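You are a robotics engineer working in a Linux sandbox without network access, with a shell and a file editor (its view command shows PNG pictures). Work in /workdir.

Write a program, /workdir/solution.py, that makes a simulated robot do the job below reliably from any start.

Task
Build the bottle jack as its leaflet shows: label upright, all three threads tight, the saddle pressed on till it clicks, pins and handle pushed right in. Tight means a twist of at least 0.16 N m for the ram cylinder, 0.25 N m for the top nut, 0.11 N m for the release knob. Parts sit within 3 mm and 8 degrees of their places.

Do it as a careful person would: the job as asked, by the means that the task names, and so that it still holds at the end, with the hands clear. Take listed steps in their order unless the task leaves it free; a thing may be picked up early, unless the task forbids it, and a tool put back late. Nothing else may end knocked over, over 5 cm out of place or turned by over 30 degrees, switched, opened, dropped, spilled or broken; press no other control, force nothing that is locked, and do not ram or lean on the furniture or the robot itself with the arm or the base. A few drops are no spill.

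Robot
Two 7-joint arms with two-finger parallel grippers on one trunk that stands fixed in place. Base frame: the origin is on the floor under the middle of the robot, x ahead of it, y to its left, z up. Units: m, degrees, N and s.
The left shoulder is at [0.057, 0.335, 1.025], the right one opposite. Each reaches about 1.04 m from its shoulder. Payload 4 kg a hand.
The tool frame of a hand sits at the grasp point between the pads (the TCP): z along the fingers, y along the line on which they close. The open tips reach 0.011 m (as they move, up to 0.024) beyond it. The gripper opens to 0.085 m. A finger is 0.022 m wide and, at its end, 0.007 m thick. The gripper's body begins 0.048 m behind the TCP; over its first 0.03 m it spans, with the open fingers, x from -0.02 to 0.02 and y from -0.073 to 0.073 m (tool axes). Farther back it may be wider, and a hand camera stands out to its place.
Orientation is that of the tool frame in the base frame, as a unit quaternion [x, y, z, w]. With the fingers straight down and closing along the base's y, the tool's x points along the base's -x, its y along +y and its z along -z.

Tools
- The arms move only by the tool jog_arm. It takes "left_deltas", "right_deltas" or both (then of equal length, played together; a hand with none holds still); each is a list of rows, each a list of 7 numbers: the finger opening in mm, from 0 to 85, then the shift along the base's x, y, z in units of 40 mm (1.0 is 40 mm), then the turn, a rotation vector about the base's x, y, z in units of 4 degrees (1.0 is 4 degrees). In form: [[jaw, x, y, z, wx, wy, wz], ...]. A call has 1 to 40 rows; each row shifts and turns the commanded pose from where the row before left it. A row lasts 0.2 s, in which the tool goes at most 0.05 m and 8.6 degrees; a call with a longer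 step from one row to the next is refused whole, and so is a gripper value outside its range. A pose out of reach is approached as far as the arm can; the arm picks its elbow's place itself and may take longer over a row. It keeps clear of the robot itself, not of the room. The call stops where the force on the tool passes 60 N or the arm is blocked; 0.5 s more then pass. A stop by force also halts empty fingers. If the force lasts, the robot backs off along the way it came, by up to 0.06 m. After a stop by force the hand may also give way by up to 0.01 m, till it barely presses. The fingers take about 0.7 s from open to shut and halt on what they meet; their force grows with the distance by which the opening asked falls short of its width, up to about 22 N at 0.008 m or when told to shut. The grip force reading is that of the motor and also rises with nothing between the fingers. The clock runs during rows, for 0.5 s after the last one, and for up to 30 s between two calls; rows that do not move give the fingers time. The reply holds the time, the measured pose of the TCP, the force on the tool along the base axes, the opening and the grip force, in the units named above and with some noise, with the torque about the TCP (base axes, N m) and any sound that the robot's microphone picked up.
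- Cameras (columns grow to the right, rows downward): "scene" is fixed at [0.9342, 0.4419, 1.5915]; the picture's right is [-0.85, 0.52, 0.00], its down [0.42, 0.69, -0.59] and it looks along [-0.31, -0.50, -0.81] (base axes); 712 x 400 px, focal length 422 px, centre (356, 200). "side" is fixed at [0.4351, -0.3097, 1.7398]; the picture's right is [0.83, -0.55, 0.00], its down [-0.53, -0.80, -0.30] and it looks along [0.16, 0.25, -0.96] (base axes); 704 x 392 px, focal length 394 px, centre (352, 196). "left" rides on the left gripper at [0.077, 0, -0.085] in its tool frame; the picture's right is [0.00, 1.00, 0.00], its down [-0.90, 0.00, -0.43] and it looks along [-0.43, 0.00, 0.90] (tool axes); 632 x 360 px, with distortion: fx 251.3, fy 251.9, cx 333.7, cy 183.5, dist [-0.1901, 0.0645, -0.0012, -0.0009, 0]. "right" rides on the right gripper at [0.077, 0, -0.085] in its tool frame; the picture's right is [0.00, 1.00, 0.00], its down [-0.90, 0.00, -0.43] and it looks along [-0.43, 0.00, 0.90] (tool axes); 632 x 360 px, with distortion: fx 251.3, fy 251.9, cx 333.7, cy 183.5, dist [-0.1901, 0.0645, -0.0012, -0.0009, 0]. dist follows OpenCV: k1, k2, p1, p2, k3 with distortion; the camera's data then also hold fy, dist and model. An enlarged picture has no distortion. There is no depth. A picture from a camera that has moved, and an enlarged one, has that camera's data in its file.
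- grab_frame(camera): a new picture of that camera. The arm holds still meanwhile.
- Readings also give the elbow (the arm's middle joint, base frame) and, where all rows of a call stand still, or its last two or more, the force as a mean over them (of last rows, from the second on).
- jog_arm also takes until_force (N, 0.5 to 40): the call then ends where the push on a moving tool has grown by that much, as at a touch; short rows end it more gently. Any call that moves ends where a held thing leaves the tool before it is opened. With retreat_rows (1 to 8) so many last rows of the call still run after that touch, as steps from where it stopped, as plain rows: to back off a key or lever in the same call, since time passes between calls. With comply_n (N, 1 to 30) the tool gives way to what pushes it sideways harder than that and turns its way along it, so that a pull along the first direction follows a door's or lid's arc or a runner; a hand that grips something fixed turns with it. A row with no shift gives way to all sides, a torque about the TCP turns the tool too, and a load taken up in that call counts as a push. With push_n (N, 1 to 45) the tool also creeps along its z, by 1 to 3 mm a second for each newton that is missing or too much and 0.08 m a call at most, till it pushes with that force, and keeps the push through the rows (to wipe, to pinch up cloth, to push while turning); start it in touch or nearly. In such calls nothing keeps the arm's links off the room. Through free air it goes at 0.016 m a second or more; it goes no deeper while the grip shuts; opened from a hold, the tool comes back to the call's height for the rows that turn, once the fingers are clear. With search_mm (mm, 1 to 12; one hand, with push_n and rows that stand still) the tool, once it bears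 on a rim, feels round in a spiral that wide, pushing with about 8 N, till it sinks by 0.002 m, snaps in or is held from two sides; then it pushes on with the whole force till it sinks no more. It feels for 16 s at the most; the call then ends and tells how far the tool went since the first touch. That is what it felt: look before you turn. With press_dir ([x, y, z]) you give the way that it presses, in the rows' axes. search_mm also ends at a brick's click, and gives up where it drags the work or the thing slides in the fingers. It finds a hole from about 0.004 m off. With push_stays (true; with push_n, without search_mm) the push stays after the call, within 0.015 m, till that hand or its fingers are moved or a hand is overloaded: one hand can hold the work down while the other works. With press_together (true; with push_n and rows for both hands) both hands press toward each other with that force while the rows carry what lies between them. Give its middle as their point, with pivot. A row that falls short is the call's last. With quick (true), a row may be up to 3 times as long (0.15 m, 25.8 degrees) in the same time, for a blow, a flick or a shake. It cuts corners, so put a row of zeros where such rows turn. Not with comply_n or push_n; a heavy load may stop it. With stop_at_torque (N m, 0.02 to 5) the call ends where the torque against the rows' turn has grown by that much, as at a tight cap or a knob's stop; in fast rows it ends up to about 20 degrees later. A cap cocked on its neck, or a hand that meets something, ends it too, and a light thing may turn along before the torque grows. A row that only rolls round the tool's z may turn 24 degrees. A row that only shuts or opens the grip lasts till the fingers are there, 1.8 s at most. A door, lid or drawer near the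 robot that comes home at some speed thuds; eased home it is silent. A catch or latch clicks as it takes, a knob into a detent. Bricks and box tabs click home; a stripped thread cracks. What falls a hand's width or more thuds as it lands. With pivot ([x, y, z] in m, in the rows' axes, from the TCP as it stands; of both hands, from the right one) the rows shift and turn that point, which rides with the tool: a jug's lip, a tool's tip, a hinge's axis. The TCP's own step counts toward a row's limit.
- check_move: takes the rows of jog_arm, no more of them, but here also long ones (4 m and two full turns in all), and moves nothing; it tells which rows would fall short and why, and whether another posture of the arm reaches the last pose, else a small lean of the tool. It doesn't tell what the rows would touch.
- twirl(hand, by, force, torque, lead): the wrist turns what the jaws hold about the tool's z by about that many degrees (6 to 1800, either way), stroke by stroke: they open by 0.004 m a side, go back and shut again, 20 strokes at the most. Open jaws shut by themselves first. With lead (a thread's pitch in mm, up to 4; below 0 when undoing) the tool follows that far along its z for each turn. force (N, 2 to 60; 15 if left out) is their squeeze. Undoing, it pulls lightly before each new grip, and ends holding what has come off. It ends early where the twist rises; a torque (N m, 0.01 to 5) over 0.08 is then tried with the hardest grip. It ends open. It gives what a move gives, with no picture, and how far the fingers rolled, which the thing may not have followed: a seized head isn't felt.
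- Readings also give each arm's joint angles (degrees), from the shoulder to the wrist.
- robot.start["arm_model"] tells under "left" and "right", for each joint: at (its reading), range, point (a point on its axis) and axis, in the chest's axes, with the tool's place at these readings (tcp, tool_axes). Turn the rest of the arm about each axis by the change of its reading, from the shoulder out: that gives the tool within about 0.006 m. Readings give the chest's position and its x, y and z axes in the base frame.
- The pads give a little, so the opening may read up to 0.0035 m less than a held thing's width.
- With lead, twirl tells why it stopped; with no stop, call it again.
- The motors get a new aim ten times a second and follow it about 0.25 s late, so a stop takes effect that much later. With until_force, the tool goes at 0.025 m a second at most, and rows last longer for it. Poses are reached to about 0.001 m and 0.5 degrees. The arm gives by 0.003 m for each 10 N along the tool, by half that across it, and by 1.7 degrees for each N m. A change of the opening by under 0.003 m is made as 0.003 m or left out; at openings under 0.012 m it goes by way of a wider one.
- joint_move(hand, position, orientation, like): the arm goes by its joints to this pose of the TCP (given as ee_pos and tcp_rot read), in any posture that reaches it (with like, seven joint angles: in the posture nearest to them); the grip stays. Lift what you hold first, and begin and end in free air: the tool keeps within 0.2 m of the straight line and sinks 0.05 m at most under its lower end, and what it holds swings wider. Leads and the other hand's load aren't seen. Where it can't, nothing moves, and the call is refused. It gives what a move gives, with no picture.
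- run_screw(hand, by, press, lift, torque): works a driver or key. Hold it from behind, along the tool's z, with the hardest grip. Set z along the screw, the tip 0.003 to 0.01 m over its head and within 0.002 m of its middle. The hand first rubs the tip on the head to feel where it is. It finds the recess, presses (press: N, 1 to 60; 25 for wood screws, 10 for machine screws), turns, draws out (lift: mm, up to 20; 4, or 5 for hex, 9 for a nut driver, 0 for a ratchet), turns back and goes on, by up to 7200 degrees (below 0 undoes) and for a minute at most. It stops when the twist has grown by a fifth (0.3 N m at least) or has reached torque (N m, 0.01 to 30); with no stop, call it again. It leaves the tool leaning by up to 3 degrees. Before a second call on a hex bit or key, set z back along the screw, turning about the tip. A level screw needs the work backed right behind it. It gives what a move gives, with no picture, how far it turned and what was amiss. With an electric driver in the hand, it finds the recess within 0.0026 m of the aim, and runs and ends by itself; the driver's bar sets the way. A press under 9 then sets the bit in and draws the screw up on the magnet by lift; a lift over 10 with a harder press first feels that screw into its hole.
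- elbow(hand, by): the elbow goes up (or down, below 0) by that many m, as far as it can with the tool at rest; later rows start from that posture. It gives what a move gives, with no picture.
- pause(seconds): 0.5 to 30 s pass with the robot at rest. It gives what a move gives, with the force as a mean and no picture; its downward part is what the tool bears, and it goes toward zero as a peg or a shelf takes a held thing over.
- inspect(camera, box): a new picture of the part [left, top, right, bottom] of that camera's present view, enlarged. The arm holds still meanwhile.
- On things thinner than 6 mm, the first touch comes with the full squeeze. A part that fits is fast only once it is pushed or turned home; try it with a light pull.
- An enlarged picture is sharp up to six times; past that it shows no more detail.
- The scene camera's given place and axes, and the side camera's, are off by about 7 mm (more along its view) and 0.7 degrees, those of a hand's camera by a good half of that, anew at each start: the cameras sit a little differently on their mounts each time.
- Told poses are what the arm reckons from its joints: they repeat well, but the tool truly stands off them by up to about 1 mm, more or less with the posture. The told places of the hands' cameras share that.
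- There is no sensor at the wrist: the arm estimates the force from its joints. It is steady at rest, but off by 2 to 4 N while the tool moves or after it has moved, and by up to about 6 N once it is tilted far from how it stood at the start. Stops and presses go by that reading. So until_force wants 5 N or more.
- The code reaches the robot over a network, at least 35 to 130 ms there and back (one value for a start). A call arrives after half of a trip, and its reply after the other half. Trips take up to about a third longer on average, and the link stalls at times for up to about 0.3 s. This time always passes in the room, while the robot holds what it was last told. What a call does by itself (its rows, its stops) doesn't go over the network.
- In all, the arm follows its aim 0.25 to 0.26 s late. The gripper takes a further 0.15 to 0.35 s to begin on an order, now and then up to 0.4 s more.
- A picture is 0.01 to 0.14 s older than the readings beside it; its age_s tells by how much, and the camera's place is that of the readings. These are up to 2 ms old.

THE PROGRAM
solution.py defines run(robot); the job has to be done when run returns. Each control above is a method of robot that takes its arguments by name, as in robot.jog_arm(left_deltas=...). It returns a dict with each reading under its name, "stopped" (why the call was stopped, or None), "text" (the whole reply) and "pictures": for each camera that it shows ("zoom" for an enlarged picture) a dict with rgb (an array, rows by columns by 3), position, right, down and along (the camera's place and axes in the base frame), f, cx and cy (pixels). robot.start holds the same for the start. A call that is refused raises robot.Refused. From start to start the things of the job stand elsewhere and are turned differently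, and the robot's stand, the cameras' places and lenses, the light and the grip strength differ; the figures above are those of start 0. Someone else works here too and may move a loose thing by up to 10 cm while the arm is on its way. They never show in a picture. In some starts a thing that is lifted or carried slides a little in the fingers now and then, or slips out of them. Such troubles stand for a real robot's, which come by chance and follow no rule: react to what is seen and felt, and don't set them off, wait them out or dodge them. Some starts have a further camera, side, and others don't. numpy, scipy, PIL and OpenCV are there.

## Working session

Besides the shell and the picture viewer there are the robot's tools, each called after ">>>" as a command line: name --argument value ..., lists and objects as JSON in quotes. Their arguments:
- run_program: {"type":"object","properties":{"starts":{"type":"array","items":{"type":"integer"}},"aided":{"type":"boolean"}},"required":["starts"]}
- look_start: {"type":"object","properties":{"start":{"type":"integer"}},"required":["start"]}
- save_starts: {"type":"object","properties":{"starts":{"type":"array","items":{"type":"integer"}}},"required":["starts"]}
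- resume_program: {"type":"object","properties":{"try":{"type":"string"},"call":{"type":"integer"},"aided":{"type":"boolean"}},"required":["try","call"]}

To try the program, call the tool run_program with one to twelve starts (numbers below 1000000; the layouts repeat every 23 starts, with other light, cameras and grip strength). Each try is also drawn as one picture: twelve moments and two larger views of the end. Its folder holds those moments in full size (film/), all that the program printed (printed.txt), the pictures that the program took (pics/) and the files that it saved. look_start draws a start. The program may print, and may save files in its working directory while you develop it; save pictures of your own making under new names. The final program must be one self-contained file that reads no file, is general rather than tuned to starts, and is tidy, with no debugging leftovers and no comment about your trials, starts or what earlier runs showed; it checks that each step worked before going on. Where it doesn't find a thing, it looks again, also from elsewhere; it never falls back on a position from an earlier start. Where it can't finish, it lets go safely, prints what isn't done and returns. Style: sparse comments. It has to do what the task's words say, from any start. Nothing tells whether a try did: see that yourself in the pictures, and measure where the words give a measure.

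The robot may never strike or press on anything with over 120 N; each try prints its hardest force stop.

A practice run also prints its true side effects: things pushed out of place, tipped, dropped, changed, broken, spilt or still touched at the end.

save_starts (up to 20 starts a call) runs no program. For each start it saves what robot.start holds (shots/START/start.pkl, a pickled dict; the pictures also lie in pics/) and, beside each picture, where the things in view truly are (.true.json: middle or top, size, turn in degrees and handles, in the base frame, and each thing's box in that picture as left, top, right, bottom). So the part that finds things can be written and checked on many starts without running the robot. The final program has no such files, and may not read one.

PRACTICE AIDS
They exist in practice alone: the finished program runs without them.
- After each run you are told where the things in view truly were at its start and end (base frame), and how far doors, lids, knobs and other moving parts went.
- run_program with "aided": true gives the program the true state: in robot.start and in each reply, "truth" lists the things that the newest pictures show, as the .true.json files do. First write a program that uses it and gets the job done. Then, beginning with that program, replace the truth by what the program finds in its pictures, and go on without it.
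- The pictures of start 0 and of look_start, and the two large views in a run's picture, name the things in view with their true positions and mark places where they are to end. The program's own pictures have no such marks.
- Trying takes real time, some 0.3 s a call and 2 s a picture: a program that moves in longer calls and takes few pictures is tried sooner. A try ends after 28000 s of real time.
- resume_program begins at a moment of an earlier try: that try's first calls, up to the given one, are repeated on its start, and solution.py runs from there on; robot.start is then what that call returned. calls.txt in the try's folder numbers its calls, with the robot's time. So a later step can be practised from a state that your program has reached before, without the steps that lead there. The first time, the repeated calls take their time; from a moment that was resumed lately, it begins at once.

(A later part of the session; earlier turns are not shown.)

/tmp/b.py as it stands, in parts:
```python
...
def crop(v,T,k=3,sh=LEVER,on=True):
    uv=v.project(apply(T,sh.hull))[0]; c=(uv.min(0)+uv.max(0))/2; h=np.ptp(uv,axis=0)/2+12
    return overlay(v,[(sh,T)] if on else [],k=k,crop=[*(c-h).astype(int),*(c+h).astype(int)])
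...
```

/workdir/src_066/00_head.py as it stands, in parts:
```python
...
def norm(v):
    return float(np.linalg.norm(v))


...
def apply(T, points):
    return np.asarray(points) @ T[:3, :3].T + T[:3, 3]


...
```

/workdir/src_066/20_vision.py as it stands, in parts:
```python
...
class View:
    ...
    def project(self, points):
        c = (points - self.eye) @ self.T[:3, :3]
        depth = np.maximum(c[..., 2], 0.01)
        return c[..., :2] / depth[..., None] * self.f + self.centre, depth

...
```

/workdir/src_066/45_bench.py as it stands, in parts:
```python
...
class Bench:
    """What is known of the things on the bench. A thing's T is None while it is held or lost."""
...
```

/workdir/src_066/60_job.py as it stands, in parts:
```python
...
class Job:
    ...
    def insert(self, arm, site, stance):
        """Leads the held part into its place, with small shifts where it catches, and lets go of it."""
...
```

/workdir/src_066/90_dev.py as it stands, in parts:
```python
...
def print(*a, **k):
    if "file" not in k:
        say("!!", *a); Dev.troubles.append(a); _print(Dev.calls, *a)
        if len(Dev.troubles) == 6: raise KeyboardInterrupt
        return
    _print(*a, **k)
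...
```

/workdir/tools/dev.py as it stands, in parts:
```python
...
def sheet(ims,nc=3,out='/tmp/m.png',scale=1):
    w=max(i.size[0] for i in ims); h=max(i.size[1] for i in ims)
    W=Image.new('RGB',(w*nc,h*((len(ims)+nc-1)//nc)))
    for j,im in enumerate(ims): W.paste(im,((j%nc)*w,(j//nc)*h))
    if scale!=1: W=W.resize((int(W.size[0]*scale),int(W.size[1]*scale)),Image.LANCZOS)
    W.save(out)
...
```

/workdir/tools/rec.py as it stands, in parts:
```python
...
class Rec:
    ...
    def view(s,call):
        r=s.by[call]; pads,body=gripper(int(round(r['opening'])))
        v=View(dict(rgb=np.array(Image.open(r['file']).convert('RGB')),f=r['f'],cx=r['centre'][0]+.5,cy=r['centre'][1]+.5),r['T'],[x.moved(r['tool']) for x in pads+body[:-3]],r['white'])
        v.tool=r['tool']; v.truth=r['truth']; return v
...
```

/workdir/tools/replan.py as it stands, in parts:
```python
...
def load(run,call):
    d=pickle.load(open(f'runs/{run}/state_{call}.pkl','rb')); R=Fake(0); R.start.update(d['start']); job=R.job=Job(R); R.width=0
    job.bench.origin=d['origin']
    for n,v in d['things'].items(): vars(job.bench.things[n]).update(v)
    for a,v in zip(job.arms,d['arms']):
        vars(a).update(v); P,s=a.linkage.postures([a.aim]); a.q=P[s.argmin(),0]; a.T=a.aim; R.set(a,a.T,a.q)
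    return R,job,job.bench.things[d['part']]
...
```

```bash
cd /workdir && cat src/90_dev.py exp/drop.py tools/rec.py tools/dev.py tools/mk.sh
```

```text
# ---------------------------------------------------------------- DEV ONLY
import pickle, time, traceback
exec_truth = None
class Dev:
    truth = {}; calls = 0; clock = 0; rec = []; t0 = time.time(); log = None; troubles = []
def say(*a):
    Dev.log = Dev.log or open("log.txt", "w")
    print(f"{Dev.calls:4d} {Dev.clock:5.0f}", *a, file=Dev.log, flush=True)
class Spy:
    def __init__(s, r): s.r = r; s.start = r.start; s.Refused = r.Refused
    def __getattr__(s, n):
        f = getattr(s.r, n)
        def g(**k):
            out = f(**k); Dev.calls += 1; Dev.clock = out.get("clock", Dev.clock)
            tr = out.get("truth")
            if tr is not None and n == "inspect": Dev.now = tr["things"] if isinstance(tr, dict) else tr
            heard = re.findall(r"heard[^\n]*", out["text"])
            if n == "twirl": say("  twirl", re.findall(r"rolled: \S+|stopped: [^\n]{0,70}", out["text"]), np.round(out[k["hand"] + "_ee_pos"], 4), out[k["hand"] + "_ft_torque"])
            elif out["stopped"] or heard: say("  ", n, re.sub(r"the force on the tool changed by as much as was asked", "touch", out["stopped"] or "")[:90], heard, [out.get(h + "_contact_force") for h in ("left", "right") if h + "_deltas" in k])
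            return out
        return g
Dev.now = []
def err(thing, T):
    c = apply(T, thing.shape.centre); ts = [t for t in Dev.now if t["name"] == NAMES.get(thing.name, thing.name)]
    if not ts: return ""
    t = min(ts, key=lambda t: norm(c - t["centre"])); return f"e{np.round((c - t['centre']) * 1000, 1)} y{t['yaw']:.0f} t{t['tilt']}"
def v3(v): return str(np.round(np.array(v) * 1000, 1))
def wrapm(cls, name):
    def deco(g):
        f = getattr(cls, name); setattr(cls, name, lambda *a, **k: g(f, *a, **k))
    return deco
_fit = fit; Dev.fits = []
def fit(shape, T, views, give, others=(), spreads=COARSE):
    f = _fit(shape, T, views, give, others, spreads); Dev.fits.append(f); return f
def scores():
    s = [round(float(f.score), 2) for f in Dev.fits]; Dev.fits = []; return f"s{s[0]}/{max(s)}x{len(s)}" if s else ""
def keep(kind, **k): Dev.rec.append(dict(kind=kind, call=Dev.calls, truth=Dev.now, **k))
def state(b): return {n: (t.T, t.fitted) for n, t in b.things.items()}
@wrapm(Arm, "enlarge")
def _(f, arm, *a):
    v = f(arm, *a); Dev.rec.append(dict(kind="shot", call=Dev.calls, truth=Dev.now, f=v.f, centre=v.centre, T=v.T, tool=arm.T, opening=arm.opening, white=v.white, arm=arm.name)); return v
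@wrapm(Arm, "overlook")
def _(f, arm, *a):
    v = f(arm, *a); keep("mosaic", png=cv2.imencode(".png", v.rgb)[1], blank=np.packbits(v.blank), f=v.f, centre=v.centre, T=v.T, tool=arm.T, white=v.white); return v
@wrapm(Arm, "calibrate")
def _(f, arm):
    ok = f(arm); d = inv(MOUNT) @ arm.mount; say("calibrate", arm.name, ok, v3(pos(d)), np.degrees(rotvec(d)).round(2)); return ok
@wrapm(Bench, "appraise")
def _(f, b, thing, T, views, spreads, *a):
    r = f(b, thing, T, views, spreads, *a); Dev.app.append((len(spreads), float(r.score))); return r
Dev.app = []
@wrapm(Bench, "identify")
def _(f, b, thing, cands, *a):
    Dev.app = []; ok = f(b, thing, cands, *a); Dev.fits = []
    say(" identify", thing.name, ok, "rough", sorted([round(s, 2) for n, s in Dev.app if n == 3], reverse=True)[:4], "zoom", [round(s, 2) for n, s in Dev.app if n == 4], (v3(thing.centre) + f" yaw {yaw_of(thing.T):.0f} " + err(thing, thing.T)) if ok else ""); return ok
@wrapm(Bench, "survey")
def _(f, b, arms, due):
    t = time.time(); keep("survey", state=state(b), due=due.name); f(b, arms, due); say(f"survey {time.time() - t:.0f}s missing", [t.name for t in b.things.values() if t.T is None])
@wrapm(Bench, "spot")
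def _(f, b, arm, thing):
    T = thing.T; Dev.fits = []; keep("spot", state=state(b), name=thing.name)
    try: f(b, arm, thing)
    finally: say(" spot", thing.name, scores(), "" if thing.T is None else "moved " + v3(thing.centre - apply(T, thing.shape.centre)) + " " + err(thing, thing.T))
@wrapm(Bench, "spot_base")
def _(f, b, arm, *a):
    T = b.base.T; Dev.fits = []; keep("base", state=state(b))
    try: f(b, arm, *a)
    finally: say("  base", scores(), "moved", v3(pos(b.base.T) - pos(T)), f"yaw {yaw_of(b.base.T):.1f}", err(b.base, b.base.T))
@wrapm(Bench, "spot_load")
def _(f, b, arm, view):
    H = arm.held; Dev.fits = []; keep("load", state=state(b), name=arm.load.name, held=H); ok = f(b, arm, view); p = arm.load
    say("  load", p.name, ok, scores(), "slid", v3(apply(arm.held - H, p.shape.centre)), np.degrees(rotvec(arm.held @ inv(H))).round(1), err(p, arm.T @ arm.held)); return ok
@wrapm(Bench, "spot_place")
def _(f, b, arm):
    P = f(b, arm)
    if P is not None: d = inv(b.base.T @ arm.load.goal) @ P; say("  place", scores(), v3(pos(P) - pos(b.base.T @ arm.load.goal)), np.degrees(rotvec(d)).round(1))
    return P
@wrapm(Bench, "height")
def _(f, b, part, arm, around):
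    Dev.fits = []; keep("height", state=state(b), name=part.name, around=around); h = f(b, part, arm, around); say(" height", part.name, h and round(h, 1), scores(), err(part, part.T)); return h
@wrapm(Job, "plan")
def _(f, job, part):
    t = time.time(); m = f(job, part); tl = lambda T: round(angle(T[:3, 2], -Z))
    say(f"PLAN {part.name} {'to goal' if m.end.target is not None else 'to stop ' + v3(pos(m.end.T))} {m.pick.arm.name} tilt {tl(m.pick.tool)}/{tl(m.place.tool)} w{m.pick.hold.width} cost {m.total:.1f} {time.time() - t:.0f}s"); return m
@wrapm(Job, "squeeze")
def _(f, job, arm, part, hold):
    Dev.grips = []
    try: f(job, arm, part, hold)
    finally: say("  squeeze", Dev.grips, "F", arm.force, "off", v3(pos(inv(arm.T) @ arm.aim)))
Dev.grips = []
@wrapm(Arm, "grip")
def _(f, arm, o):
    f(arm, o); Dev.grips.append((round(float(o), 1), round(arm.opening, 1), arm.squeeze))
RESUME = None
ARM = ("mount", "white", "jaw", "held", "hold", "engaged")
def dump(job, part):
    b = job.bench; s = Dev.start
    d = dict(start={k: s[k] for k in ("arm_model", "chest position", "chest axes")}, lens={a.name: {**a.lens, "rgb": a.lens["rgb"].shape} for a in job.arms},
             arms=[{k: getattr(a, k) for k in ("mount", "white", "jaw", "aim")} for a in job.arms], origin=b.origin, surveys=job.surveys, part=part.name, call=Dev.calls,
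             things={n: {k: v for k, v in vars(t).items() if k in ("T", "fitted", "misses", "either_end", "offered", "doubted")} for n, t in b.things.items()})
    pickle.dump(d, open(f"state_{Dev.calls}.pkl", "wb"))
@wrapm(Job, "install")
def _(f, job, part):
    if Dev.skip and Dev.skip != part.name: return
    Dev.skip = None; say("INSTALL", part.name); f(job, part); Dev.done.append(part.name)
@wrapm(Job, "plan")
def _(f, job, part):
    dump(job, part); return f(job, part)
@wrapm(Job, "finish")
def _(f, job, part):
    dump(job, part); say(" finish"); return f(job, part)
@wrapm(Job, "survey")
def _(f, job, part):
    dump(job, part); return f(job, part)
Dev.skip = None; Dev.done = []
def make(robot):
    spy = Spy(robot)
    if not RESUME: Dev.start = spy.start; return Job(spy)
    import base64; d = pickle.loads(base64.b64decode(RESUME)); Dev.skip, Dev.calls = d["part"], d["call"]
    Dev.start = spy.start = {**robot.start, **d["start"], "pictures": {n: {**l, "rgb": np.zeros(l["rgb"], np.uint8)} for n, l in d["lens"].items()}}
    job = Job(spy); job.prepare = lambda: None; job.surveys, job.bench.origin = d["surveys"], d["origin"]
    for a, v in zip(job.arms, d["arms"]): vars(a).update(v)
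    for n, v in d["things"].items(): vars(job.bench.things[n]).update(v)
    return job
EXPERIMENT = None
@wrapm(Job, "let_go")
def _(f, job, arm):
    p = arm.load; L = inv(job.bench.base.T @ p.goal) @ arm.T @ arm.held; say("  let go at", v3(pos(L)), "F", arm.force); f(job, arm)
@wrapm(Arm, "glide")
def _(f, arm, legs, *a):
    ok = f(arm, legs, *a)
    if len(legs) == 5 and not ok and arm.load: say("   stuck at", v3(pos(inv(Dev.job.bench.base.T @ arm.load.goal) @ arm.T @ arm.held)), "entry", arm.load.entry)
    return ok
@wrapm(Job, "__init__")
def _(f, job, robot): Dev.job = job; f(job, robot)
@wrapm(Arm, "bear")
def _(f, arm, way, force, *k):
    a = arm.T; trace = []; mv = arm.move; F0 = arm.force
    def move(*x): r = mv(*x); trace.append(f"{np.round((pos(arm.T) - pos(a)) * 1000, 1).tolist()}{np.round(arm.force - F0).astype(int).tolist()}".replace(", ", " ")); return r
    arm.move = move
    try: return f(arm, way, force, *k)
    finally: del arm.move; say("  bear", force, np.round(k, 1), len(trace), "click" * arm.clicked, *trace[::-1][:2][::-1]); say("   trace", *trace)
@wrapm(Job, "press")
def _(f, job, part, *a):
    r = f(job, part, *a); say(" press", part.name, a[1], round(r[1], 1)); return r
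_label = label_pose
def label_pose(T, views, others):
    r = _label(T, views, others); say("  label", round(yaw_of(r[0])), r[0][2, 2] > 0, r[1]); return r
_print = print
def print(*a, **k):
    if "file" not in k:
        say("!!", *a); Dev.troubles.append(a); _print(Dev.calls, *a)
        if len(Dev.troubles) == 6: raise KeyboardInterrupt
        return
    _print(*a, **k)
def run(robot):
    np.set_printoptions(suppress=True, linewidth=200)
    try: (EXPERIMENT or Job.run)(make(robot))
    except KeyboardInterrupt: pass
    except Exception: _print(traceback.format_exc()[-250:]); say(traceback.format_exc())
    pickle.dump(Dev.rec, open("rec.pkl", "wb")); _print(f"done {len(Dev.done)} calls {Dev.calls} clock {Dev.clock:.0f} real {time.time() - Dev.t0:.0f}")
def EXPERIMENT(job):
    b = job.bench; job.prepare(); job.survey(b.parts[0])
    rng = np.random.default_rng(int(abs(job.arms[0].mount[0, 3]) * 1e8) % 100000)
    b.hunt_for = lambda *a: False
    small = [b.things[n] for n in ("post pin", "plunger pin", "lever", "plunger", "release knob", "saddle", "wiper ring", "O-ring", "top nut", "handle")]
    big = [b.things[n] for n in ("ram", "ram cylinder", "oil tank")]
    for part in [*rng.permutation(small), *rng.permutation(big)]:
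        if part.T is None: continue
        try:
            move = job.plan(part)
            if not job.take(part, move.start, move.pick): continue
            arm = move.pick.arm
            path = [arm.q, *find_route(arm, move.place.postures[:, -1], b.obstacles() + arm.partner.bulk(arm.partner.q))]
            qs = np.concatenate([np.linspace(p, q, int(np.abs(p - q).max() / 3) + 2) for p, q in zip(path, path[1:])])
            k = int(rng.uniform(0, 0.8) ** 1.5 * (len(qs) - 3))
            for q in path[1:]:
                j = np.abs(qs - q).max(1).argmin()
                if j < k: arm.swing(q)
            if k: arm.swing(qs[k])
            way = unit(pos(arm.linkage.forward(qs[k + 2])[0][0]) - pos(arm.T)) * rng.uniform(0.1, 0.4); way[2] = max(way[2], 0)
            lost = arm.T @ arm.held; arm.load = None; arm.jaw = min(arm.opening + 14, 85)
            arm.jog([np.r_[way, 0, 0, 0]] * 4, None); arm.move(mm(z=30) @ arm.aim)
        except Trouble as t:
            say("!!", t)
            with suppress(Trouble): job.recover()
            continue
        x, y, z = LOOKOUTS[job.surveys % 2]; job.surveys += 1
        for arm in sorted(job.arms, key=lambda arm: arm.side * arm.T[1, 3]):
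            T = upright((x, y * arm.side, z), X); job.swing(arm, arm.linkage.easiest(T), T); arm.grip(85)
        before = state(b); c0 = Dev.calls; seen = []
        en = Arm.enlarge
        def enl(a, box):
            v = en(a, box); seen.extend(Dev.now); return v
        Arm.enlarge = enl; mos = [arm.overlook(LOW, HIGH) for arm in job.arms]; Arm.enlarge = en
        seen = list({(t["name"], tuple(t["centre"])): t for t in seen}.values())
        known = [p.centre for p in b.parts if p.T is not None and p.shape is part.shape] + Dev.gone.get(part.shape, [])
        ts = [t for t in seen if t["name"] == NAMES.get(part.name, part.name) and all(norm(k - t["centre"]) > 0.004 for k in known)]
        keep("drop", name=part.name, lost=lost, state=before, seen=seen, true=ts[0] if ts else None)
        if ts:
            c = np.array(ts[0]["centre"]); Dev.gone.setdefault(part.shape, []).append(c)
            for arm in job.arms: arm.shoot(c + np.r_[np.eye(3), -np.eye(3)] * part.shape.radius * 1.1, 6)
        say("DROP", part.name, v3(apply(lost, part.shape.centre)), ts and (ts[0]["centre"], ts[0]["tilt"]))
        for p in b.parts:
            if p.T is not None and not b.stays(p, mos) and not b.identify(p, [p.T], mos, job.arms, LIKELY): p.T = None
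Dev.gone = {}
import sys,os
sys.path.insert(0,'/workdir/tools')
from dev import *
class Rec:
    def __init__(s,run):
        s.dir=sorted(glob.glob('/workdir/runs/*_start*'))[-1] if run=='-' else sorted(glob.glob(f'/workdir/runs/{run}*'))[0]
        s.rec=pickle.load(open(s.dir+'/rec.pkl','rb'))
        fs=sorted(glob.glob(s.dir+'/pics/*_zoom.png'),key=lambda f:int(os.path.basename(f).split('_')[0]))
        s.shots=[r for r in s.rec if r['kind']=='shot']
        if len(fs)!=len(s.shots): print('count',len(fs),len(s.shots))
        for r,f in zip(s.shots[::-1],fs[::-1]): r['file']=f
        s.by={r['call']:r for r in s.shots}
    def view(s,call):
        r=s.by[call]; pads,body=gripper(int(round(r['opening'])))
        v=View(dict(rgb=np.array(Image.open(r['file']).convert('RGB')),f=r['f'],cx=r['centre'][0]+.5,cy=r['centre'][1]+.5),r['T'],[x.moved(r['tool']) for x in pads+body[:-3]],r['white'])
        v.tool=r['tool']; v.truth=r['truth']; return v
    def bench(s,call):
        b=Bench()
        r=[r for r in s.rec if 'state' in r and r['call']<=call][-1]
        for n,(T,f) in r['state'].items(): b.things[n].T,b.things[n].fitted=T,f
        b.origin=b.base.T; return b
    def sheet(s,calls,nc=3):
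        ims=[]
        for c in calls:
            c=min(s.by,key=lambda k:abs(k-c)); ims.append(overlay(s.view(c),[],text=str(c)))
        sheet(ims,nc)
if __name__=='__main__':
    Rec(sys.argv[1]).sheet([int(a) for a in sys.argv[2:]],min(3,len(sys.argv)-2))
def mosaics(R,call):
    out=[]; pads,body=gripper(85)
    for r in [r for r in R.rec if r['kind']=='mosaic' and r['call']<=call][-2:]:
        rgb=cv2.imdecode(r['png'],1); v=View(dict(rgb=rgb,f=r['f'],cx=r['centre'][0]+.5,cy=r['centre'][1]+.5),r['T'],[x.moved(r['tool']) for x in pads+body[:-3]],r['white'])
        v.blank=np.unpackbits(r['blank'])[:rgb.shape[0]*rgb.shape[1]].reshape(rgb.shape[:2])>0; out.append(v)
    return out
import sys,glob,pickle,numpy as np
from PIL import Image,ImageDraw
np.set_printoptions(precision=3, suppress=True, linewidth=200)
for f in sorted(glob.glob('/workdir/'+__import__('os').environ.get('SRC','src')+'/[0-8]*.py')): exec(compile(open(f).read(),f,'exec'))
def overlay(view,items,k=1,crop=None,text=''):
    im=Image.fromarray(view.rgb).resize((view.size[0]*k,view.size[1]*k),Image.BICUBIC); d=ImageDraw.Draw(im)
    for it in items:
        T,e=it[1],it[0]
        if isinstance(e,Shape): e=e.seen(T,view.eye,view.screens+list(it[2] if len(it)>2 else []))
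        uv=(view.project(apply(T,e.at))[0]+0.5)*k
        for u,v in uv: d.rectangle([u-1,v-1,u,v],fill=(0,255,0))
    if crop: im=im.crop([c*k for c in crop])
    if view.size[0]==632: im=im.rotate(180)
    ImageDraw.Draw(im).text((3,3),text,fill=(255,255,0))
    return im
def sheet(ims,nc=3,out='/tmp/m.png',scale=1):
    w=max(i.size[0] for i in ims); h=max(i.size[1] for i in ims)
    W=Image.new('RGB',(w*nc,h*((len(ims)+nc-1)//nc)))
    for j,im in enumerate(ims): W.paste(im,((j%nc)*w,(j//nc)*h))
    if scale!=1: W=W.resize((int(W.size[0]*scale),int(W.size[1]*scale)),Image.LANCZOS)
    W.save(out)
def show(T): return f"{(pos(T)*1000).round(2)} rv {np.degrees(rotvec(T)).round(2)}"
from scipy.optimize import least_squares
def toolpose(pic): return camera_pose(pic)@inv(MOUNT)
def mkview(e,D=None):
    D=EYE if D is None else D
    tool=toolpose(e['pic']); pads,body=gripper(int(round(e['w']*1000)))
    v=View(e['pic'],tool@D@MOUNT,[s.moved(tool) for s in pads+body[:-3]]); v.tool=tool
    return v
import builtins
def dimfit(build,P,free,T,views,give,cam=False,spreads=(2,1.2,.7,.4,.25,.2),others=(),eps=0.3,D=None,quiet=False):
    """free dims + pose (+ camera correction) + per-picture shift"""
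    P=dict(P); D=EYE.copy() if D is None else D; T0=T.copy(); P0=dict(P)
    groups={}; gi=[groups.setdefault(tuple(np.round(pos(v.tool),3)),len(groups)) for v in views]
    E=np.zeros((len(groups),3))
    for sp in np.repeat(spreads,2):
        sh=build(**P); rows=[]; rhs=[]; ws=[]
        dd=[]
        for k in free:
            for h in (0.003,-0.003):
                s2=build(**{**P,k:P[k]+h})
                if len(s2.at)==len(sh.at): break
            dd.append((s2.at-sh.at)/h)
        index={tuple(a):i for i,a in enumerate(np.c_[sh.at,sh.along])}
        n=6+len(free)+6+3*len(groups); sc=[]
        for v,g in zip(views,gi):
            if cam: v.T=v.tool@D@MOUNT
            base=v.T.copy(); v.T=shift(E[g])@v.T
            e=sh.seen(T,v.eye,[*v.screens,*others]); ins=v.lay(T,e)[4]
            J,off,w,sure=match(v,T,e,sp*MM); v.T=base
            if not len(off): continue
            ids=np.array([index[tuple(a)] for a in np.c_[e.at,e.along][ins]])
            A=np.zeros((len(off),n)); A[:,:6]=J
            for j,d in enumerate(dd): A[:,6+j]=(J[:,:3]*d[ids]).sum(1)
            if cam:
                M=inv(v.tool@D)@T; pl=J[:,:3]@M[:3,:3].T; at=apply(M,e.at[ins]); A[:,6+len(free):12+len(free)]=-np.c_[pl,np.cross(at,pl)]
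            A[:,12+len(free)+3*g:15+len(free)+3*g]=-J[:,:3]@T[:3,:3].T
            rows.append(A); rhs.append(off); ws.append(w*sure/(6*MM*(sp*MM)**2)); sc.append(w@sure/w.sum())
        A=np.vstack(rows); b=np.concatenate(rhs); w=np.concatenate(ws)
        pr=1/np.r_[np.maximum(give,1e-6),[3.]*len(free),slack(4,4,4,.5,.5,.5),[eps*MM]*E.size]**2
        x0=np.r_[twist_of(inv(T0)@T),[P[k]-P0[k] for k in free],twist_of(D),E.ravel()]
        H=A.T@(A*w[:,None])+np.diag(pr); x=np.linalg.solve(H,A.T@(w*b)-pr*x0)
        T=T@from_twist(x[:6])
        for j,k in enumerate(free): P[k]+=x[6+j]
        if cam: D=D@from_twist(x[6+len(free):12+len(free)])
        E+=x[12+len(free):].reshape(-1,3)
    sd=np.sqrt(np.diag(np.linalg.inv(H)))
    if not quiet:
        print('T',show(T),'score',np.round(sc,2)); print('  ',' '.join(f"{k}={P[k]:.2f}({sd[6+j]:.2f})" for j,k in enumerate(free)))
        if cam: print('D',show(D),'\nE',(E*1000).round(2).tolist())
    return P,T,D
def sift_calib(es,eps=0.25):
    sift=cv2.SIFT_create(contrastThreshold=0.008,enable_precise_upscale=True); F=[]; groups={}
    for e in es:
        v=mkview(e); g=cv2.cvtColor(v.rgb,cv2.COLOR_RGB2GRAY)
        k,d=sift.detectAndCompute(g,None); uv=np.array([p.pt for p in k]); sz=np.array([p.size for p in k])
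        ray=unit(np.c_[(uv-v.centre)/v.f,np.ones(len(uv))])
        ok=~hidden(v.eye+ray@v.T[:3,:3].T*0.3,v.eye,v.screens)&(sz/v.f<0.02)
        d=np.sqrt(d/d.sum(1,keepdims=True))
        F.append((groups.setdefault(tuple(np.round(pos(v.tool),3)),len(groups)),v.tool,ray[ok]@MOUNT[:3,:3].T,d[ok]))
    M=[]
    for i,a in enumerate(F):
        for b in F[:i]:
            if a[0]==b[0]: continue
            s=a[3]@b[3].T; j=s.argmax(1); o=np.sort(s,1); good=(np.sqrt(2-2*o[:,-1].clip(0,1))<0.8*np.sqrt(2-2*o[:,-2].clip(0,1)))&(s.argmax(0)[j]==np.arange(len(j)))
            for k in np.flatnonzero(good): M.append((a[0],b[0],a[1],b[1],a[2][k],b[2][j[k]]))
    ga,gb,Ta,Tb,ra,rb=map(np.array,zip(*M)); n=len(groups)
    def res(x,full=False):
        D=from_twist(x[:6]); E=x[6:].reshape(-1,3); c=apply(D,pos(MOUNT))
        def f(T,r,g): return T[:,:3,:3]@c+T[:,:3,3]+E[g], np.einsum('nij,nj->ni',T[:,:3,:3],r@D[:3,:3].T)
        (oa,da),(ob,db)=f(Ta,ra,ga),f(Tb,rb,gb); nn=unit(np.cross(da,db))
        r=((oa-ob)*nn).sum(1)
        if full:
            t=(np.cross(ob-oa,db)*nn).sum(1)/np.linalg.norm(np.cross(da,db),axis=1); return r,oa+da*t[:,None]
        return r
    x=np.zeros(6+3*n); pr=np.r_[slack(4,4,4,.5,.5,.5),[eps*MM]*(3*n)]
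    for s in (6,3,1.5,.7,.4,.25,.2,.2):
        r,Pt=res(x,True); w=((Pt[:,2]>0.72)&(Pt[:,2]<1.05))/(1+(r/(s*MM))**2)/(s*MM)
        o=least_squares(lambda x:np.r_[res(x)*w,x/pr],x,x_scale=pr); x=o.x
    r,Pt=res(x,True); inl=abs(r)<0.5*MM
    sd=np.sqrt(np.diag(np.linalg.inv(o.jac.T@o.jac)))
    print('matches',len(r),'inl',inl.sum(),'rms',r[inl].std()*1000,'D',show(from_twist(x[:6])),'sd',sd[:3]*1000,np.degrees(sd[3:6])); print('E',(x[6:]*1000).round(2).reshape(-1,3).tolist())
    z=Pt[inl][:,2]; print('z hist',[(round(b,4),c) for c,b in zip(*np.histogram(z,np.arange(.73,.765,.001))) if c>8])
    return from_twist(x[:6])
def rectify(v,T,ext,ppm=8,grid=5,text=''):
    """picture of the plane z=0 of T; ext=(x0,x1,y0,y1) mm; x to the right, y up"""
    x0,x1,y0,y1=ext; xs=x0+(np.arange(int((x1-x0)*ppm))+.5)/ppm; ys=y1-(np.arange(int((y1-y0)*ppm))+.5)/ppm
    G=np.stack([*np.meshgrid(xs,ys),np.zeros((len(ys),len(xs)))],-1)*MM
    uv=v.project(apply(T,G))[0].astype(np.float32)
    im=Image.fromarray(cv2.remap(v.rgb,uv,None,cv2.INTER_CUBIC)); d=ImageDraw.Draw(im)
    for x in np.arange(np.ceil(x0/grid)*grid,x1,grid):
        for y in np.arange(np.ceil(y0/grid)*grid,y1,grid):
            u,w=(x-x0)*ppm-.5,(y1-y)*ppm-.5; d.line([u-2,w,u+2,w],fill=(0,255,0)); d.line([u,w-2,u,w+2],fill=(0,255,0))
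        if x%(2*grid)==0: d.text(((x-x0)*ppm-5,im.size[1]-11),f'{x:.0f}',fill=(0,255,255))
    for y in np.arange(np.ceil(y0/grid/2)*grid*2,y1,grid*2): d.text((1,(y1-y)*ppm-6),f'{y:.0f}',fill=(0,255,255))
    d.text((25,2),text,fill=(255,255,0))
    return im
def sweep(views,T,rs,zs,n=72):
    a=np.arange(n)*2*np.pi/n; R,Zs,A=np.meshgrid(rs,zs,a); acc=np.zeros(R.shape[:2]); cnt=np.zeros(R.shape[:2])
    P=apply(T,np.stack([R*np.cos(A),R*np.sin(A),Zs],-1)*MM); Tn=np.stack([-np.sin(A),np.cos(A),0*A],-1)@T[:3,:3].T
    for v in views:
        uv=v.project(P)[0]; t=unit(v.project(P+Tn*1e-4)[0]-uv); ins=v.inside(uv)
        m=uv.reshape(len(zs),-1,2).astype(np.float32)
        gx,gy=(cv2.remap(g,m,None,cv2.INTER_LINEAR).reshape(*R.shape,3) for g in v.slopes(0))
        ac=np.linalg.norm(gx*t[...,1:]-gy*t[...,:1],axis=-1); al=np.linalg.norm(gx*t[...,:1]+gy*t[...,1:],axis=-1)
        s=np.sqrt(np.maximum(ac-4*al,0)); acc+=(s*ins).sum(-1); cnt+=ins.sum(-1)
    return acc/np.maximum(cnt,20)
def profile(views,T,rr,zr,search=2,ppm=12,text='',top=10):
    from scipy.ndimage import maximum_filter
    rs=np.arange(*rr,0.4); zs=np.arange(*zr,0.5)
    for st in ((search/2,search/4,.2,.1) if search else ()):
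        c=[(np.sort(sweep(views,T@mm(x*st,y*st),rs,zs,36).ravel())[-6:].mean(),x,y) for x in(-1,0,1) for y in(-1,0,1)]
        _,x,y=max(c); T=T@mm(x*st,y*st)
    rs=np.arange(*rr,0.1); zs=np.arange(*zr,0.2); S=sweep(views,T,rs,zs)
    pk=np.argwhere((S==maximum_filter(S,(7,7)))&(S>0.4*S.max())); pk=sorted(pk,key=lambda p:-S[tuple(p)])[:top]
    print(text,(pos(T)*1000).round(2),' '.join(f"({rs[j]:.1f},{zs[i]:.1f}):{S[i,j]:.1f}" for i,j in sorted(pk,key=lambda p:-p[1])))
    im=cv2.applyColorMap((S[::-1]/S.max()*255).astype(np.uint8),cv2.COLORMAP_INFERNO)[...,::-1]
    im=Image.fromarray(im).resize((int((rr[1]-rr[0])*ppm),int((zr[1]-zr[0])*ppm)),Image.BILINEAR); d=ImageDraw.Draw(im)
    for r in range(int(np.ceil(rr[0]/5)*5),int(rr[1]),5):
        d.text(((r-rr[0])*ppm,im.size[1]-11),str(r),fill=(0,255,255))
        for z in range(int(np.ceil(zr[0]/5)*5),int(zr[1]),5): d.point(((r-rr[0])*ppm,(zr[1]-z)*ppm),fill=(0,255,0)); d.text((0,(zr[1]-z)*ppm-5),str(z),fill=(0,255,255))
    d.text((25,2),text,fill=(255,255,0))
    return im
def load_survey(run):
    d=pickle.load(open(f'{run}/survey.pkl','rb')); vs=[]
    for n in('left','right'):
        e=d[n]; pads,body=gripper(85)
        v=View(dict(rgb=e['rgb'],f=e['f'],cx=e['centre'][0]+.5,cy=e['centre'][1]+.5),e['T'],[s.moved(e['tool']) for s in pads+body[:-3]]); v.blank=e['blank']; vs.append(v)
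    return vs,d['truth']
def sureplot(v,shape,T,others=(),k=2,spread=0.3,text=''):
    e=shape.seen(T,v.eye,[*v.screens,*others]); ins=v.lay(T,e)[4]; J,off,w,sure=match(v,T,e,spread*MM)
    im=Image.fromarray(v.rgb).resize((v.size[0]*k,v.size[1]*k),Image.BICUBIC); d=ImageDraw.Draw(im)
    uv=(v.project(apply(T,e.at[ins]))[0]+.5)*k
    for (x,y),s in zip(uv,sure): d.rectangle([x-1,y-1,x,y],fill=(int(255*(1-s)),int(255*s),0 if s>.3 else 255))
    if len(uv):
        c=(uv.min(0)+uv.max(0))/2; h=np.ptp(uv,axis=0)/2+25; im=im.crop([*(c-h).astype(int),*(c+h).astype(int)])
    im=im.rotate(180); ImageDraw.Draw(im).text((3,3),text,fill=(255,255,0)); return im
# usage: mk.sh [state.pkl|-] [experiment.py]
cd /workdir; (cat src/[0-8]*.py; head -1 tools/truthmap.py; cat src/90_dev.py
if [ -n "$1" ] && [ "$1" != "-" ]; then echo "RESUME = '$(base64 -w0 $1)'"; fi
if [ -n "$2" ]; then cat $2; fi) > solution.py; python3 -m py_compile solution.py && wc -l solution.py
```

```bash
cd /workdir && export OMP_NUM_THREADS=1 OPENBLAS_NUM_THREADS=1 && cat > tools/drops.py <<'E'
import sys
sys.path.insert(0,'/workdir/tools')
from rec import *
RUNS=['066_start1','066_start4','066_start8','066_start11','066_start15','066_start18']
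def Rx(run):
    R=Rec.__new__(Rec); R.dir='/workdir/runs/'+run
    R.rec=pickle.load(open(R.dir+'/rec.pkl','rb'))
    fs=sorted(glob.glob(R.dir+'/pics/*_zoom.png'),key=lambda f:int(os.path.basename(f).split('_')[0]))
    R.shots=[r for r in R.rec if r['kind']=='shot']
    for r,f in zip(R.shots[::-1],fs[::-1]): r['file']=f
    R.by={r['call']:r for r in R.shots}
    return R
def drops(runs=RUNS):
    for run in runs:
        R=Rx(run)
        for r in R.rec:
            if r['kind']=='drop': yield run,R,r
if __name__=='__main__':
    b=Bench()
    for k,(run,R,r) in enumerate(drops()):
        p=b.things[r['name']]; c=apply(r['lost'],p.shape.centre); t=r['true']
        print(k,run[9:],r['call'],r['name'],np.round(c*1000).astype(int), t and (np.round(np.array(t['centre'])*1000).astype(int).tolist(),t['tilt'],round(norm((c-t['centre'])[:2])*1000)))
E
python3 tools/drops.py
```

```text
0 1 117 wiper ring [493 189 800] ([500, 182, 767], 28, 9)
1 1 169 plunger pin [ 515 -355  860] ([504, -311, 765], 128, 45)
2 1 221 post pin [ 535 -238  805] ([508, -233, 760], 90, 27)
3 1 280 top nut [554 287 916] ([552, 280, 753], 0, 7)
4 1 326 saddle [ 687 -270  815] ([689, -268, 758], 0, 3)
5 1 385 handle [ 596 -395  909] ([591, -386, 780], 15, 10)
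6 1 440 plunger [ 629 -276  814] ([629, -276, 786], 0, 0)
7 1 499 release knob [ 630 -165  859] ([677, -161, 749], 60, 47)
8 1 551 O-ring [494  81 798] ([500, 75, 767], 15, 8)
9 1 598 lever [ 416 -134  781] ([412, -149, 753], 0, 16)
10 1 656 ram [621  45 909] ([622, 38, 814], 0, 7)
11 1 721 oil tank [ 689 -120  848] ([759, -77, 767], 90, 82)
12 4 119 release knob [ 662 -128  842] ([665, -73, 752], 90, 55)
13 4 174 plunger [ 646 -254  814] ([646, -255, 786], 0, 1)
14 4 224 top nut [400  38 801] ([428, 37, 753], 0, 28)
15 4 276 post pin [ 551 -156  814] ([487, -138, 747], 165, 66)
16 4 327 plunger pin [ 519 -304  804] ([507, -302, 774], 37, 12)
17 4 385 saddle [ 705 -251  791] ([703, -241, 768], 0, 10)
18 4 433 wiper ring [387 -38 799] ([430, -48, 742], 180, 44)
19 4 489 lever [ 586 -255  815] ([586, -248, 771], 0, 7)
20 4 542 O-ring [503 102 801] ([522, 89, 752], 23, 23)
21 4 601 handle [ 557 -278  836] ([559, -264, 788], 13, 14)
22 4 648 ram [571 207 872] ([581, 189, 832], 0, 20)
23 4 700 oil tank [649  28 879] ([716, 97, 768], 90, 96)
24 8 125 plunger pin [ 481 -243  843] ([385, -238, 747], 150, 96)
25 8 183 release knob [637 -65 850] ([563, -72, 752], 90, 74)
26 8 238 plunger [ 600 -177  814] ([600, -177, 786], 0, 1)
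27 8 289 wiper ring [ 573 -201  982] ([574, -196, 760], 180, 5)
28 8 341 post pin [ 497 -158  806] ([477, -139, 747], 30, 28)
29 8 392 saddle [619 -93 849] ([620, -85, 751], 39, 8)
30 8 441 top nut [585 109 875] ([586, 107, 761], 18, 3)
31 8 496 lever [407 -51 781] ([405, -36, 753], 0, 15)
32 8 544 handle [ 585 -280  848] ([589, -271, 779], 28, 10)
33 8 599 O-ring [464 189 800] ([470, 186, 769], 10, 7)
34 8 646 oil tank [685   8 835] ([659, 92, 778], 77, 88)
35 8 697 ram cylinder [647 379 808] ([648, 378, 756], 90, 2)
36 8 746 ram [575 276 849] ([575, 276, 820], 0, 0)
37 11 120 post pin [ 504 -299  804] ([514, -284, 765], 13, 18)
38 11 171 plunger pin [ 496 -369  843] ([473, -371, 771], 16, 24)
39 11 230 saddle [ 682 -187  839] ([681, -207, 751], 39, 20)
40 11 289 handle [ 580 -340  864] ([605, -317, 768], 167, 34)
41 11 339 O-ring [462  47 831] ([444, 54, 757], 34, 20)
42 11 392 release knob [ 439 -184  782] ([469, -159, 752], 90, 39)
43 11 448 plunger [ 610 -294  873] ([619, -279, 798], 0, 17)
44 11 504 wiper ring [518 137 800] ([519, 134, 766], 24, 3)
45 11 558 top nut [552 -39 819] ([554, -24, 753], 0, 15)
46 11 613 lever [ 553 -333  799] ([554, -331, 771], 0, 2)
47 11 668 oil tank [685 158 854] ([688, 143, 808], 0, 15)
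48 11 717 ram cylinder [690 -50 862] ([806, -25, 756], 90, 119)
49 11 773 ram [604 136 854] ([623, 116, 832], 0, 27)
50 15 112 post pin [ 472 -291  806] ([475, -244, 747], 109, 47)
51 15 160 O-ring [434 104 800] ([434, 104, 769], 0, 1)
52 15 217 lever [ 413 -139  837] ([443, -134, 753], 0, 31)
53 15 269 wiper ring [478 190 870] ([473, 179, 767], 28, 11)
54 15 322 release knob [ 600 -173  895] ([535, -257, 753], 180, 106)
55 15 373 plunger pin [ 473 -343  803] ([473, -336, 765], 16, 7)
56 15 427 saddle [ 618 -197  868] ([778, -254, 750], 180, 170)
57 15 481 top nut [ 697 -131  833] ([707, -115, 753], 0, 19)
58 15 537 plunger [ 569 -296  844] None
59 15 593 handle [ 544 -428  846] None
60 15 646 ram [530 159 960] None
61 15 693 ram cylinder [ 498 -163  853] None
62 15 746 oil tank [633 125 836] None
63 18 126 wiper ring [647 135 958] ([592, 83, 760], 180, 76)
64 18 184 lever [ 714 -116  827] ([801, -99, 751], 90, 89)
65 18 229 release knob [ 791 -334  782] ([761, -314, 753], 180, 36)
66 18 286 top nut [658  53 800] ([657, 48, 771], 0, 5)
67 18 334 handle [ 604 -392  846] ([540, -500, 750], 13, 126)
68 18 386 plunger pin [ 556 -250  809] ([545, -242, 765], 8, 13)
69 18 444 O-ring [565  41 858] ([564, 41, 770], 2, 1)
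70 18 496 post pin [ 563 -198  807] ([512, -174, 747], 119, 57)
71 18 553 plunger [ 663 -245  814] ([649, -246, 798], 0, 14)
72 18 604 oil tank [605 205 984] ([1068, 352, 767], 90, 485)
73 18 651 ram [666  52 892] ([605, 143, 770], 90, 110)
```

```bash
cd /workdir && export OMP_NUM_THREADS=1 OPENBLAS_NUM_THREADS=1 && cat > /tmp/a.py <<'E'
import sys
sys.path.insert(0,'/workdir/tools')
from drops import *
D=list(drops()); b=Bench(); ims=[]
for k in map(int,sys.argv[1:]):
    run,R,r=D[k]; p=b.things[r['name']]
    vs=[R.view(r['call']+j) for j in (1,2)]
    c=np.array(r['true']['centre'])
    v=min(vs,key=lambda v:norm(v.eye-c))
    uv,d=v.project(c); h=max(p.shape.radius*1.5,0.045)*v.f/d
    im=Image.fromarray(v.rgb).crop([int(x) for x in (uv[0]-h,uv[1]-h,uv[0]+h,uv[1]+h)]).resize((260,260),Image.BICUBIC).rotate(180)
    ImageDraw.Draw(im).text((3,3),f"{k} {p.name}",fill=(255,255,0)); ims.append(im)
sheet(ims,6)
E
python3 /tmp/a.py 0 1 2 5 8 16 20 21 30 32 33 34 37 38 40 41 44 53 55 68 73 17 19 46
```

```text
(no output)
```

View /tmp/m.png

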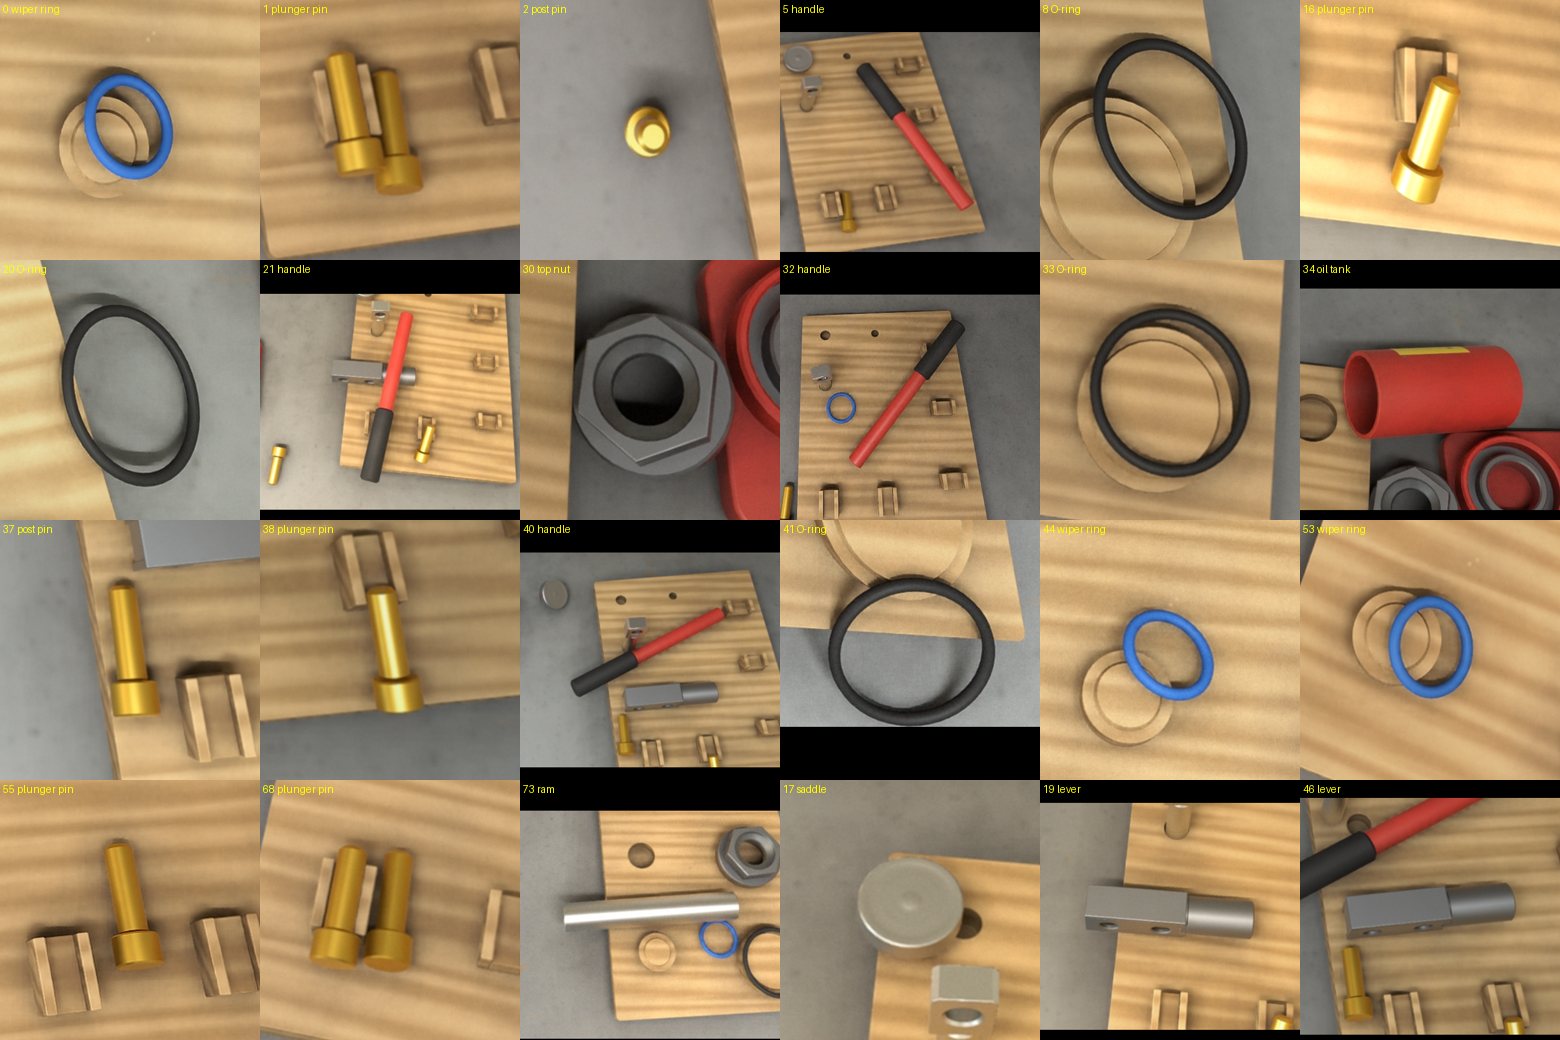

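```bash
cd /workdir && grep -H "no longer in the fingers\|nowhere" runs/0[4-6]*_start*/log.txt | grep -v "^runs/066" | cut -c1-150; ls runs | wc -l; ls -d runs/0[56]*
```

```text
runs/047_start4/log.txt: 169   368 !! O-ring: the O-ring is no longer in the fingers
runs/056_start0/log.txt: 231   336 !! release knob: the release knob is no longer in the fingers
runs/056_start0/log.txt: 411   553 !! Stopped because the release knob is nowhere to be seen. Not done: release knob, O-ring, ram cylinder, oil tank, 
runs/056_start1/log.txt: 360   565 !! Stopped because the ram cylinder is nowhere to be seen. Not done: ram cylinder, oil tank, ram, top nut, wiper ri
runs/057_start14/log.txt: 427   963 !! ram: the ram is no longer in the fingers
runs/057_start14/log.txt: 744  1614 !! handle: the handle is no longer in the fingers
runs/061_start8/log.txt:    raise Stuck(f"the {due.name if self.bench.base.T is not None else 'base'} is nowhere to be seen")
runs/061_start8/log.txt:<run_path>.Stuck: the oil tank is nowhere to be seen
runs/062_start12/log.txt: 780  1426 !! Stopped because the wiper ring is nowhere to be seen. Not done: wiper ring, saddle, plunger, lever, post pin, p
runs/062_start2/log.txt: 294   475 !! Stopped because the O-ring is nowhere to be seen. Not done: O-ring, ram cylinder, oil tank, ram, top nut, wiper 
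runs/062_start21/log.txt: 265   403 !! Stopped because the O-ring is nowhere to be seen. Not done: O-ring, ram cylinder, oil tank, ram, top nut, wiper
runs/062_start22/log.txt: 282   430 !! Stopped because the O-ring is nowhere to be seen. Not done: O-ring, ram cylinder, oil tank, ram, top nut, wiper
runs/062_start3/log.txt: 410   521 !! Stopped because the O-ring is nowhere to be seen. Not done: O-ring, ram cylinder, oil tank, ram, top nut, wiper 
runs/062_start5/log.txt: 381   544 !! Stopped because the O-ring is nowhere to be seen. Not done: O-ring, ram cylinder, oil tank, ram, top nut, wiper 
runs/062_start6/log.txt: 304   490 !! Stopped because the O-ring is nowhere to be seen. Not done: O-ring, ram cylinder, oil tank, ram, top nut, wiper 
runs/062_start9/log.txt: 391   628 !! Stopped because the O-ring is nowhere to be seen. Not done: O-ring, ram cylinder, oil tank, ram, top nut, wiper 
runs/065_start12/log.txt: 664  1413 !! plunger pin: the plunger pin is no longer in the fingers
runs/065_start12/log.txt: 830  1496 !! Stopped because the plunger pin is nowhere to be seen. Not done: plunger pin, handle
runs/065_start21/log.txt: 611  1320 !! lever: the lever is no longer in the fingers
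runs/065_start3/log.txt: 983  1794 !! Stopped because the handle is nowhere to be seen. Not done: handle
runs/065_start9/log.txt: 189   406 !! O-ring: the O-ring is no longer in the fingers
runs/065_start9/log.txt: 290   587 !! ram cylinder: the ram cylinder is no longer in the fingers
110
runs/050_start11
runs/050_start4
runs/050_start8
runs/051_start8
runs/052_start8
runs/053_start8
runs/054_start8
runs/055_start8
runs/056_start0
runs/056_start1
runs/056_start11
runs/056_start14
runs/056_start8
runs/057_start0
runs/057_start1
runs/057_start11
runs/057_start14
runs/057_start20
runs/057_start3
runs/057_start8
runs/058_start8
runs/059_start8
runs/060_start3
runs/061_start8
runs/062_start10
runs/062_start12
runs/062_start2
runs/062_start21
runs/062_start22
runs/062_start3
runs/062_start5
runs/062_start6
runs/062_start7
runs/062_start9
runs/063_start8
runs/064_start1
runs/064_start10
runs/064_start11
runs/064_start12
runs/064_start14
runs/064_start3
runs/064_start8
runs/064_start9
runs/065_start12
runs/065_start13
runs/065_start2
runs/065_start21
runs/065_start22
runs/065_start3
runs/065_start5
runs/065_start6
runs/065_start7
runs/065_start9
runs/066_start1
runs/066_start11
runs/066_start15
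runs/066_start18
runs/066_start4
runs/066_start8
```

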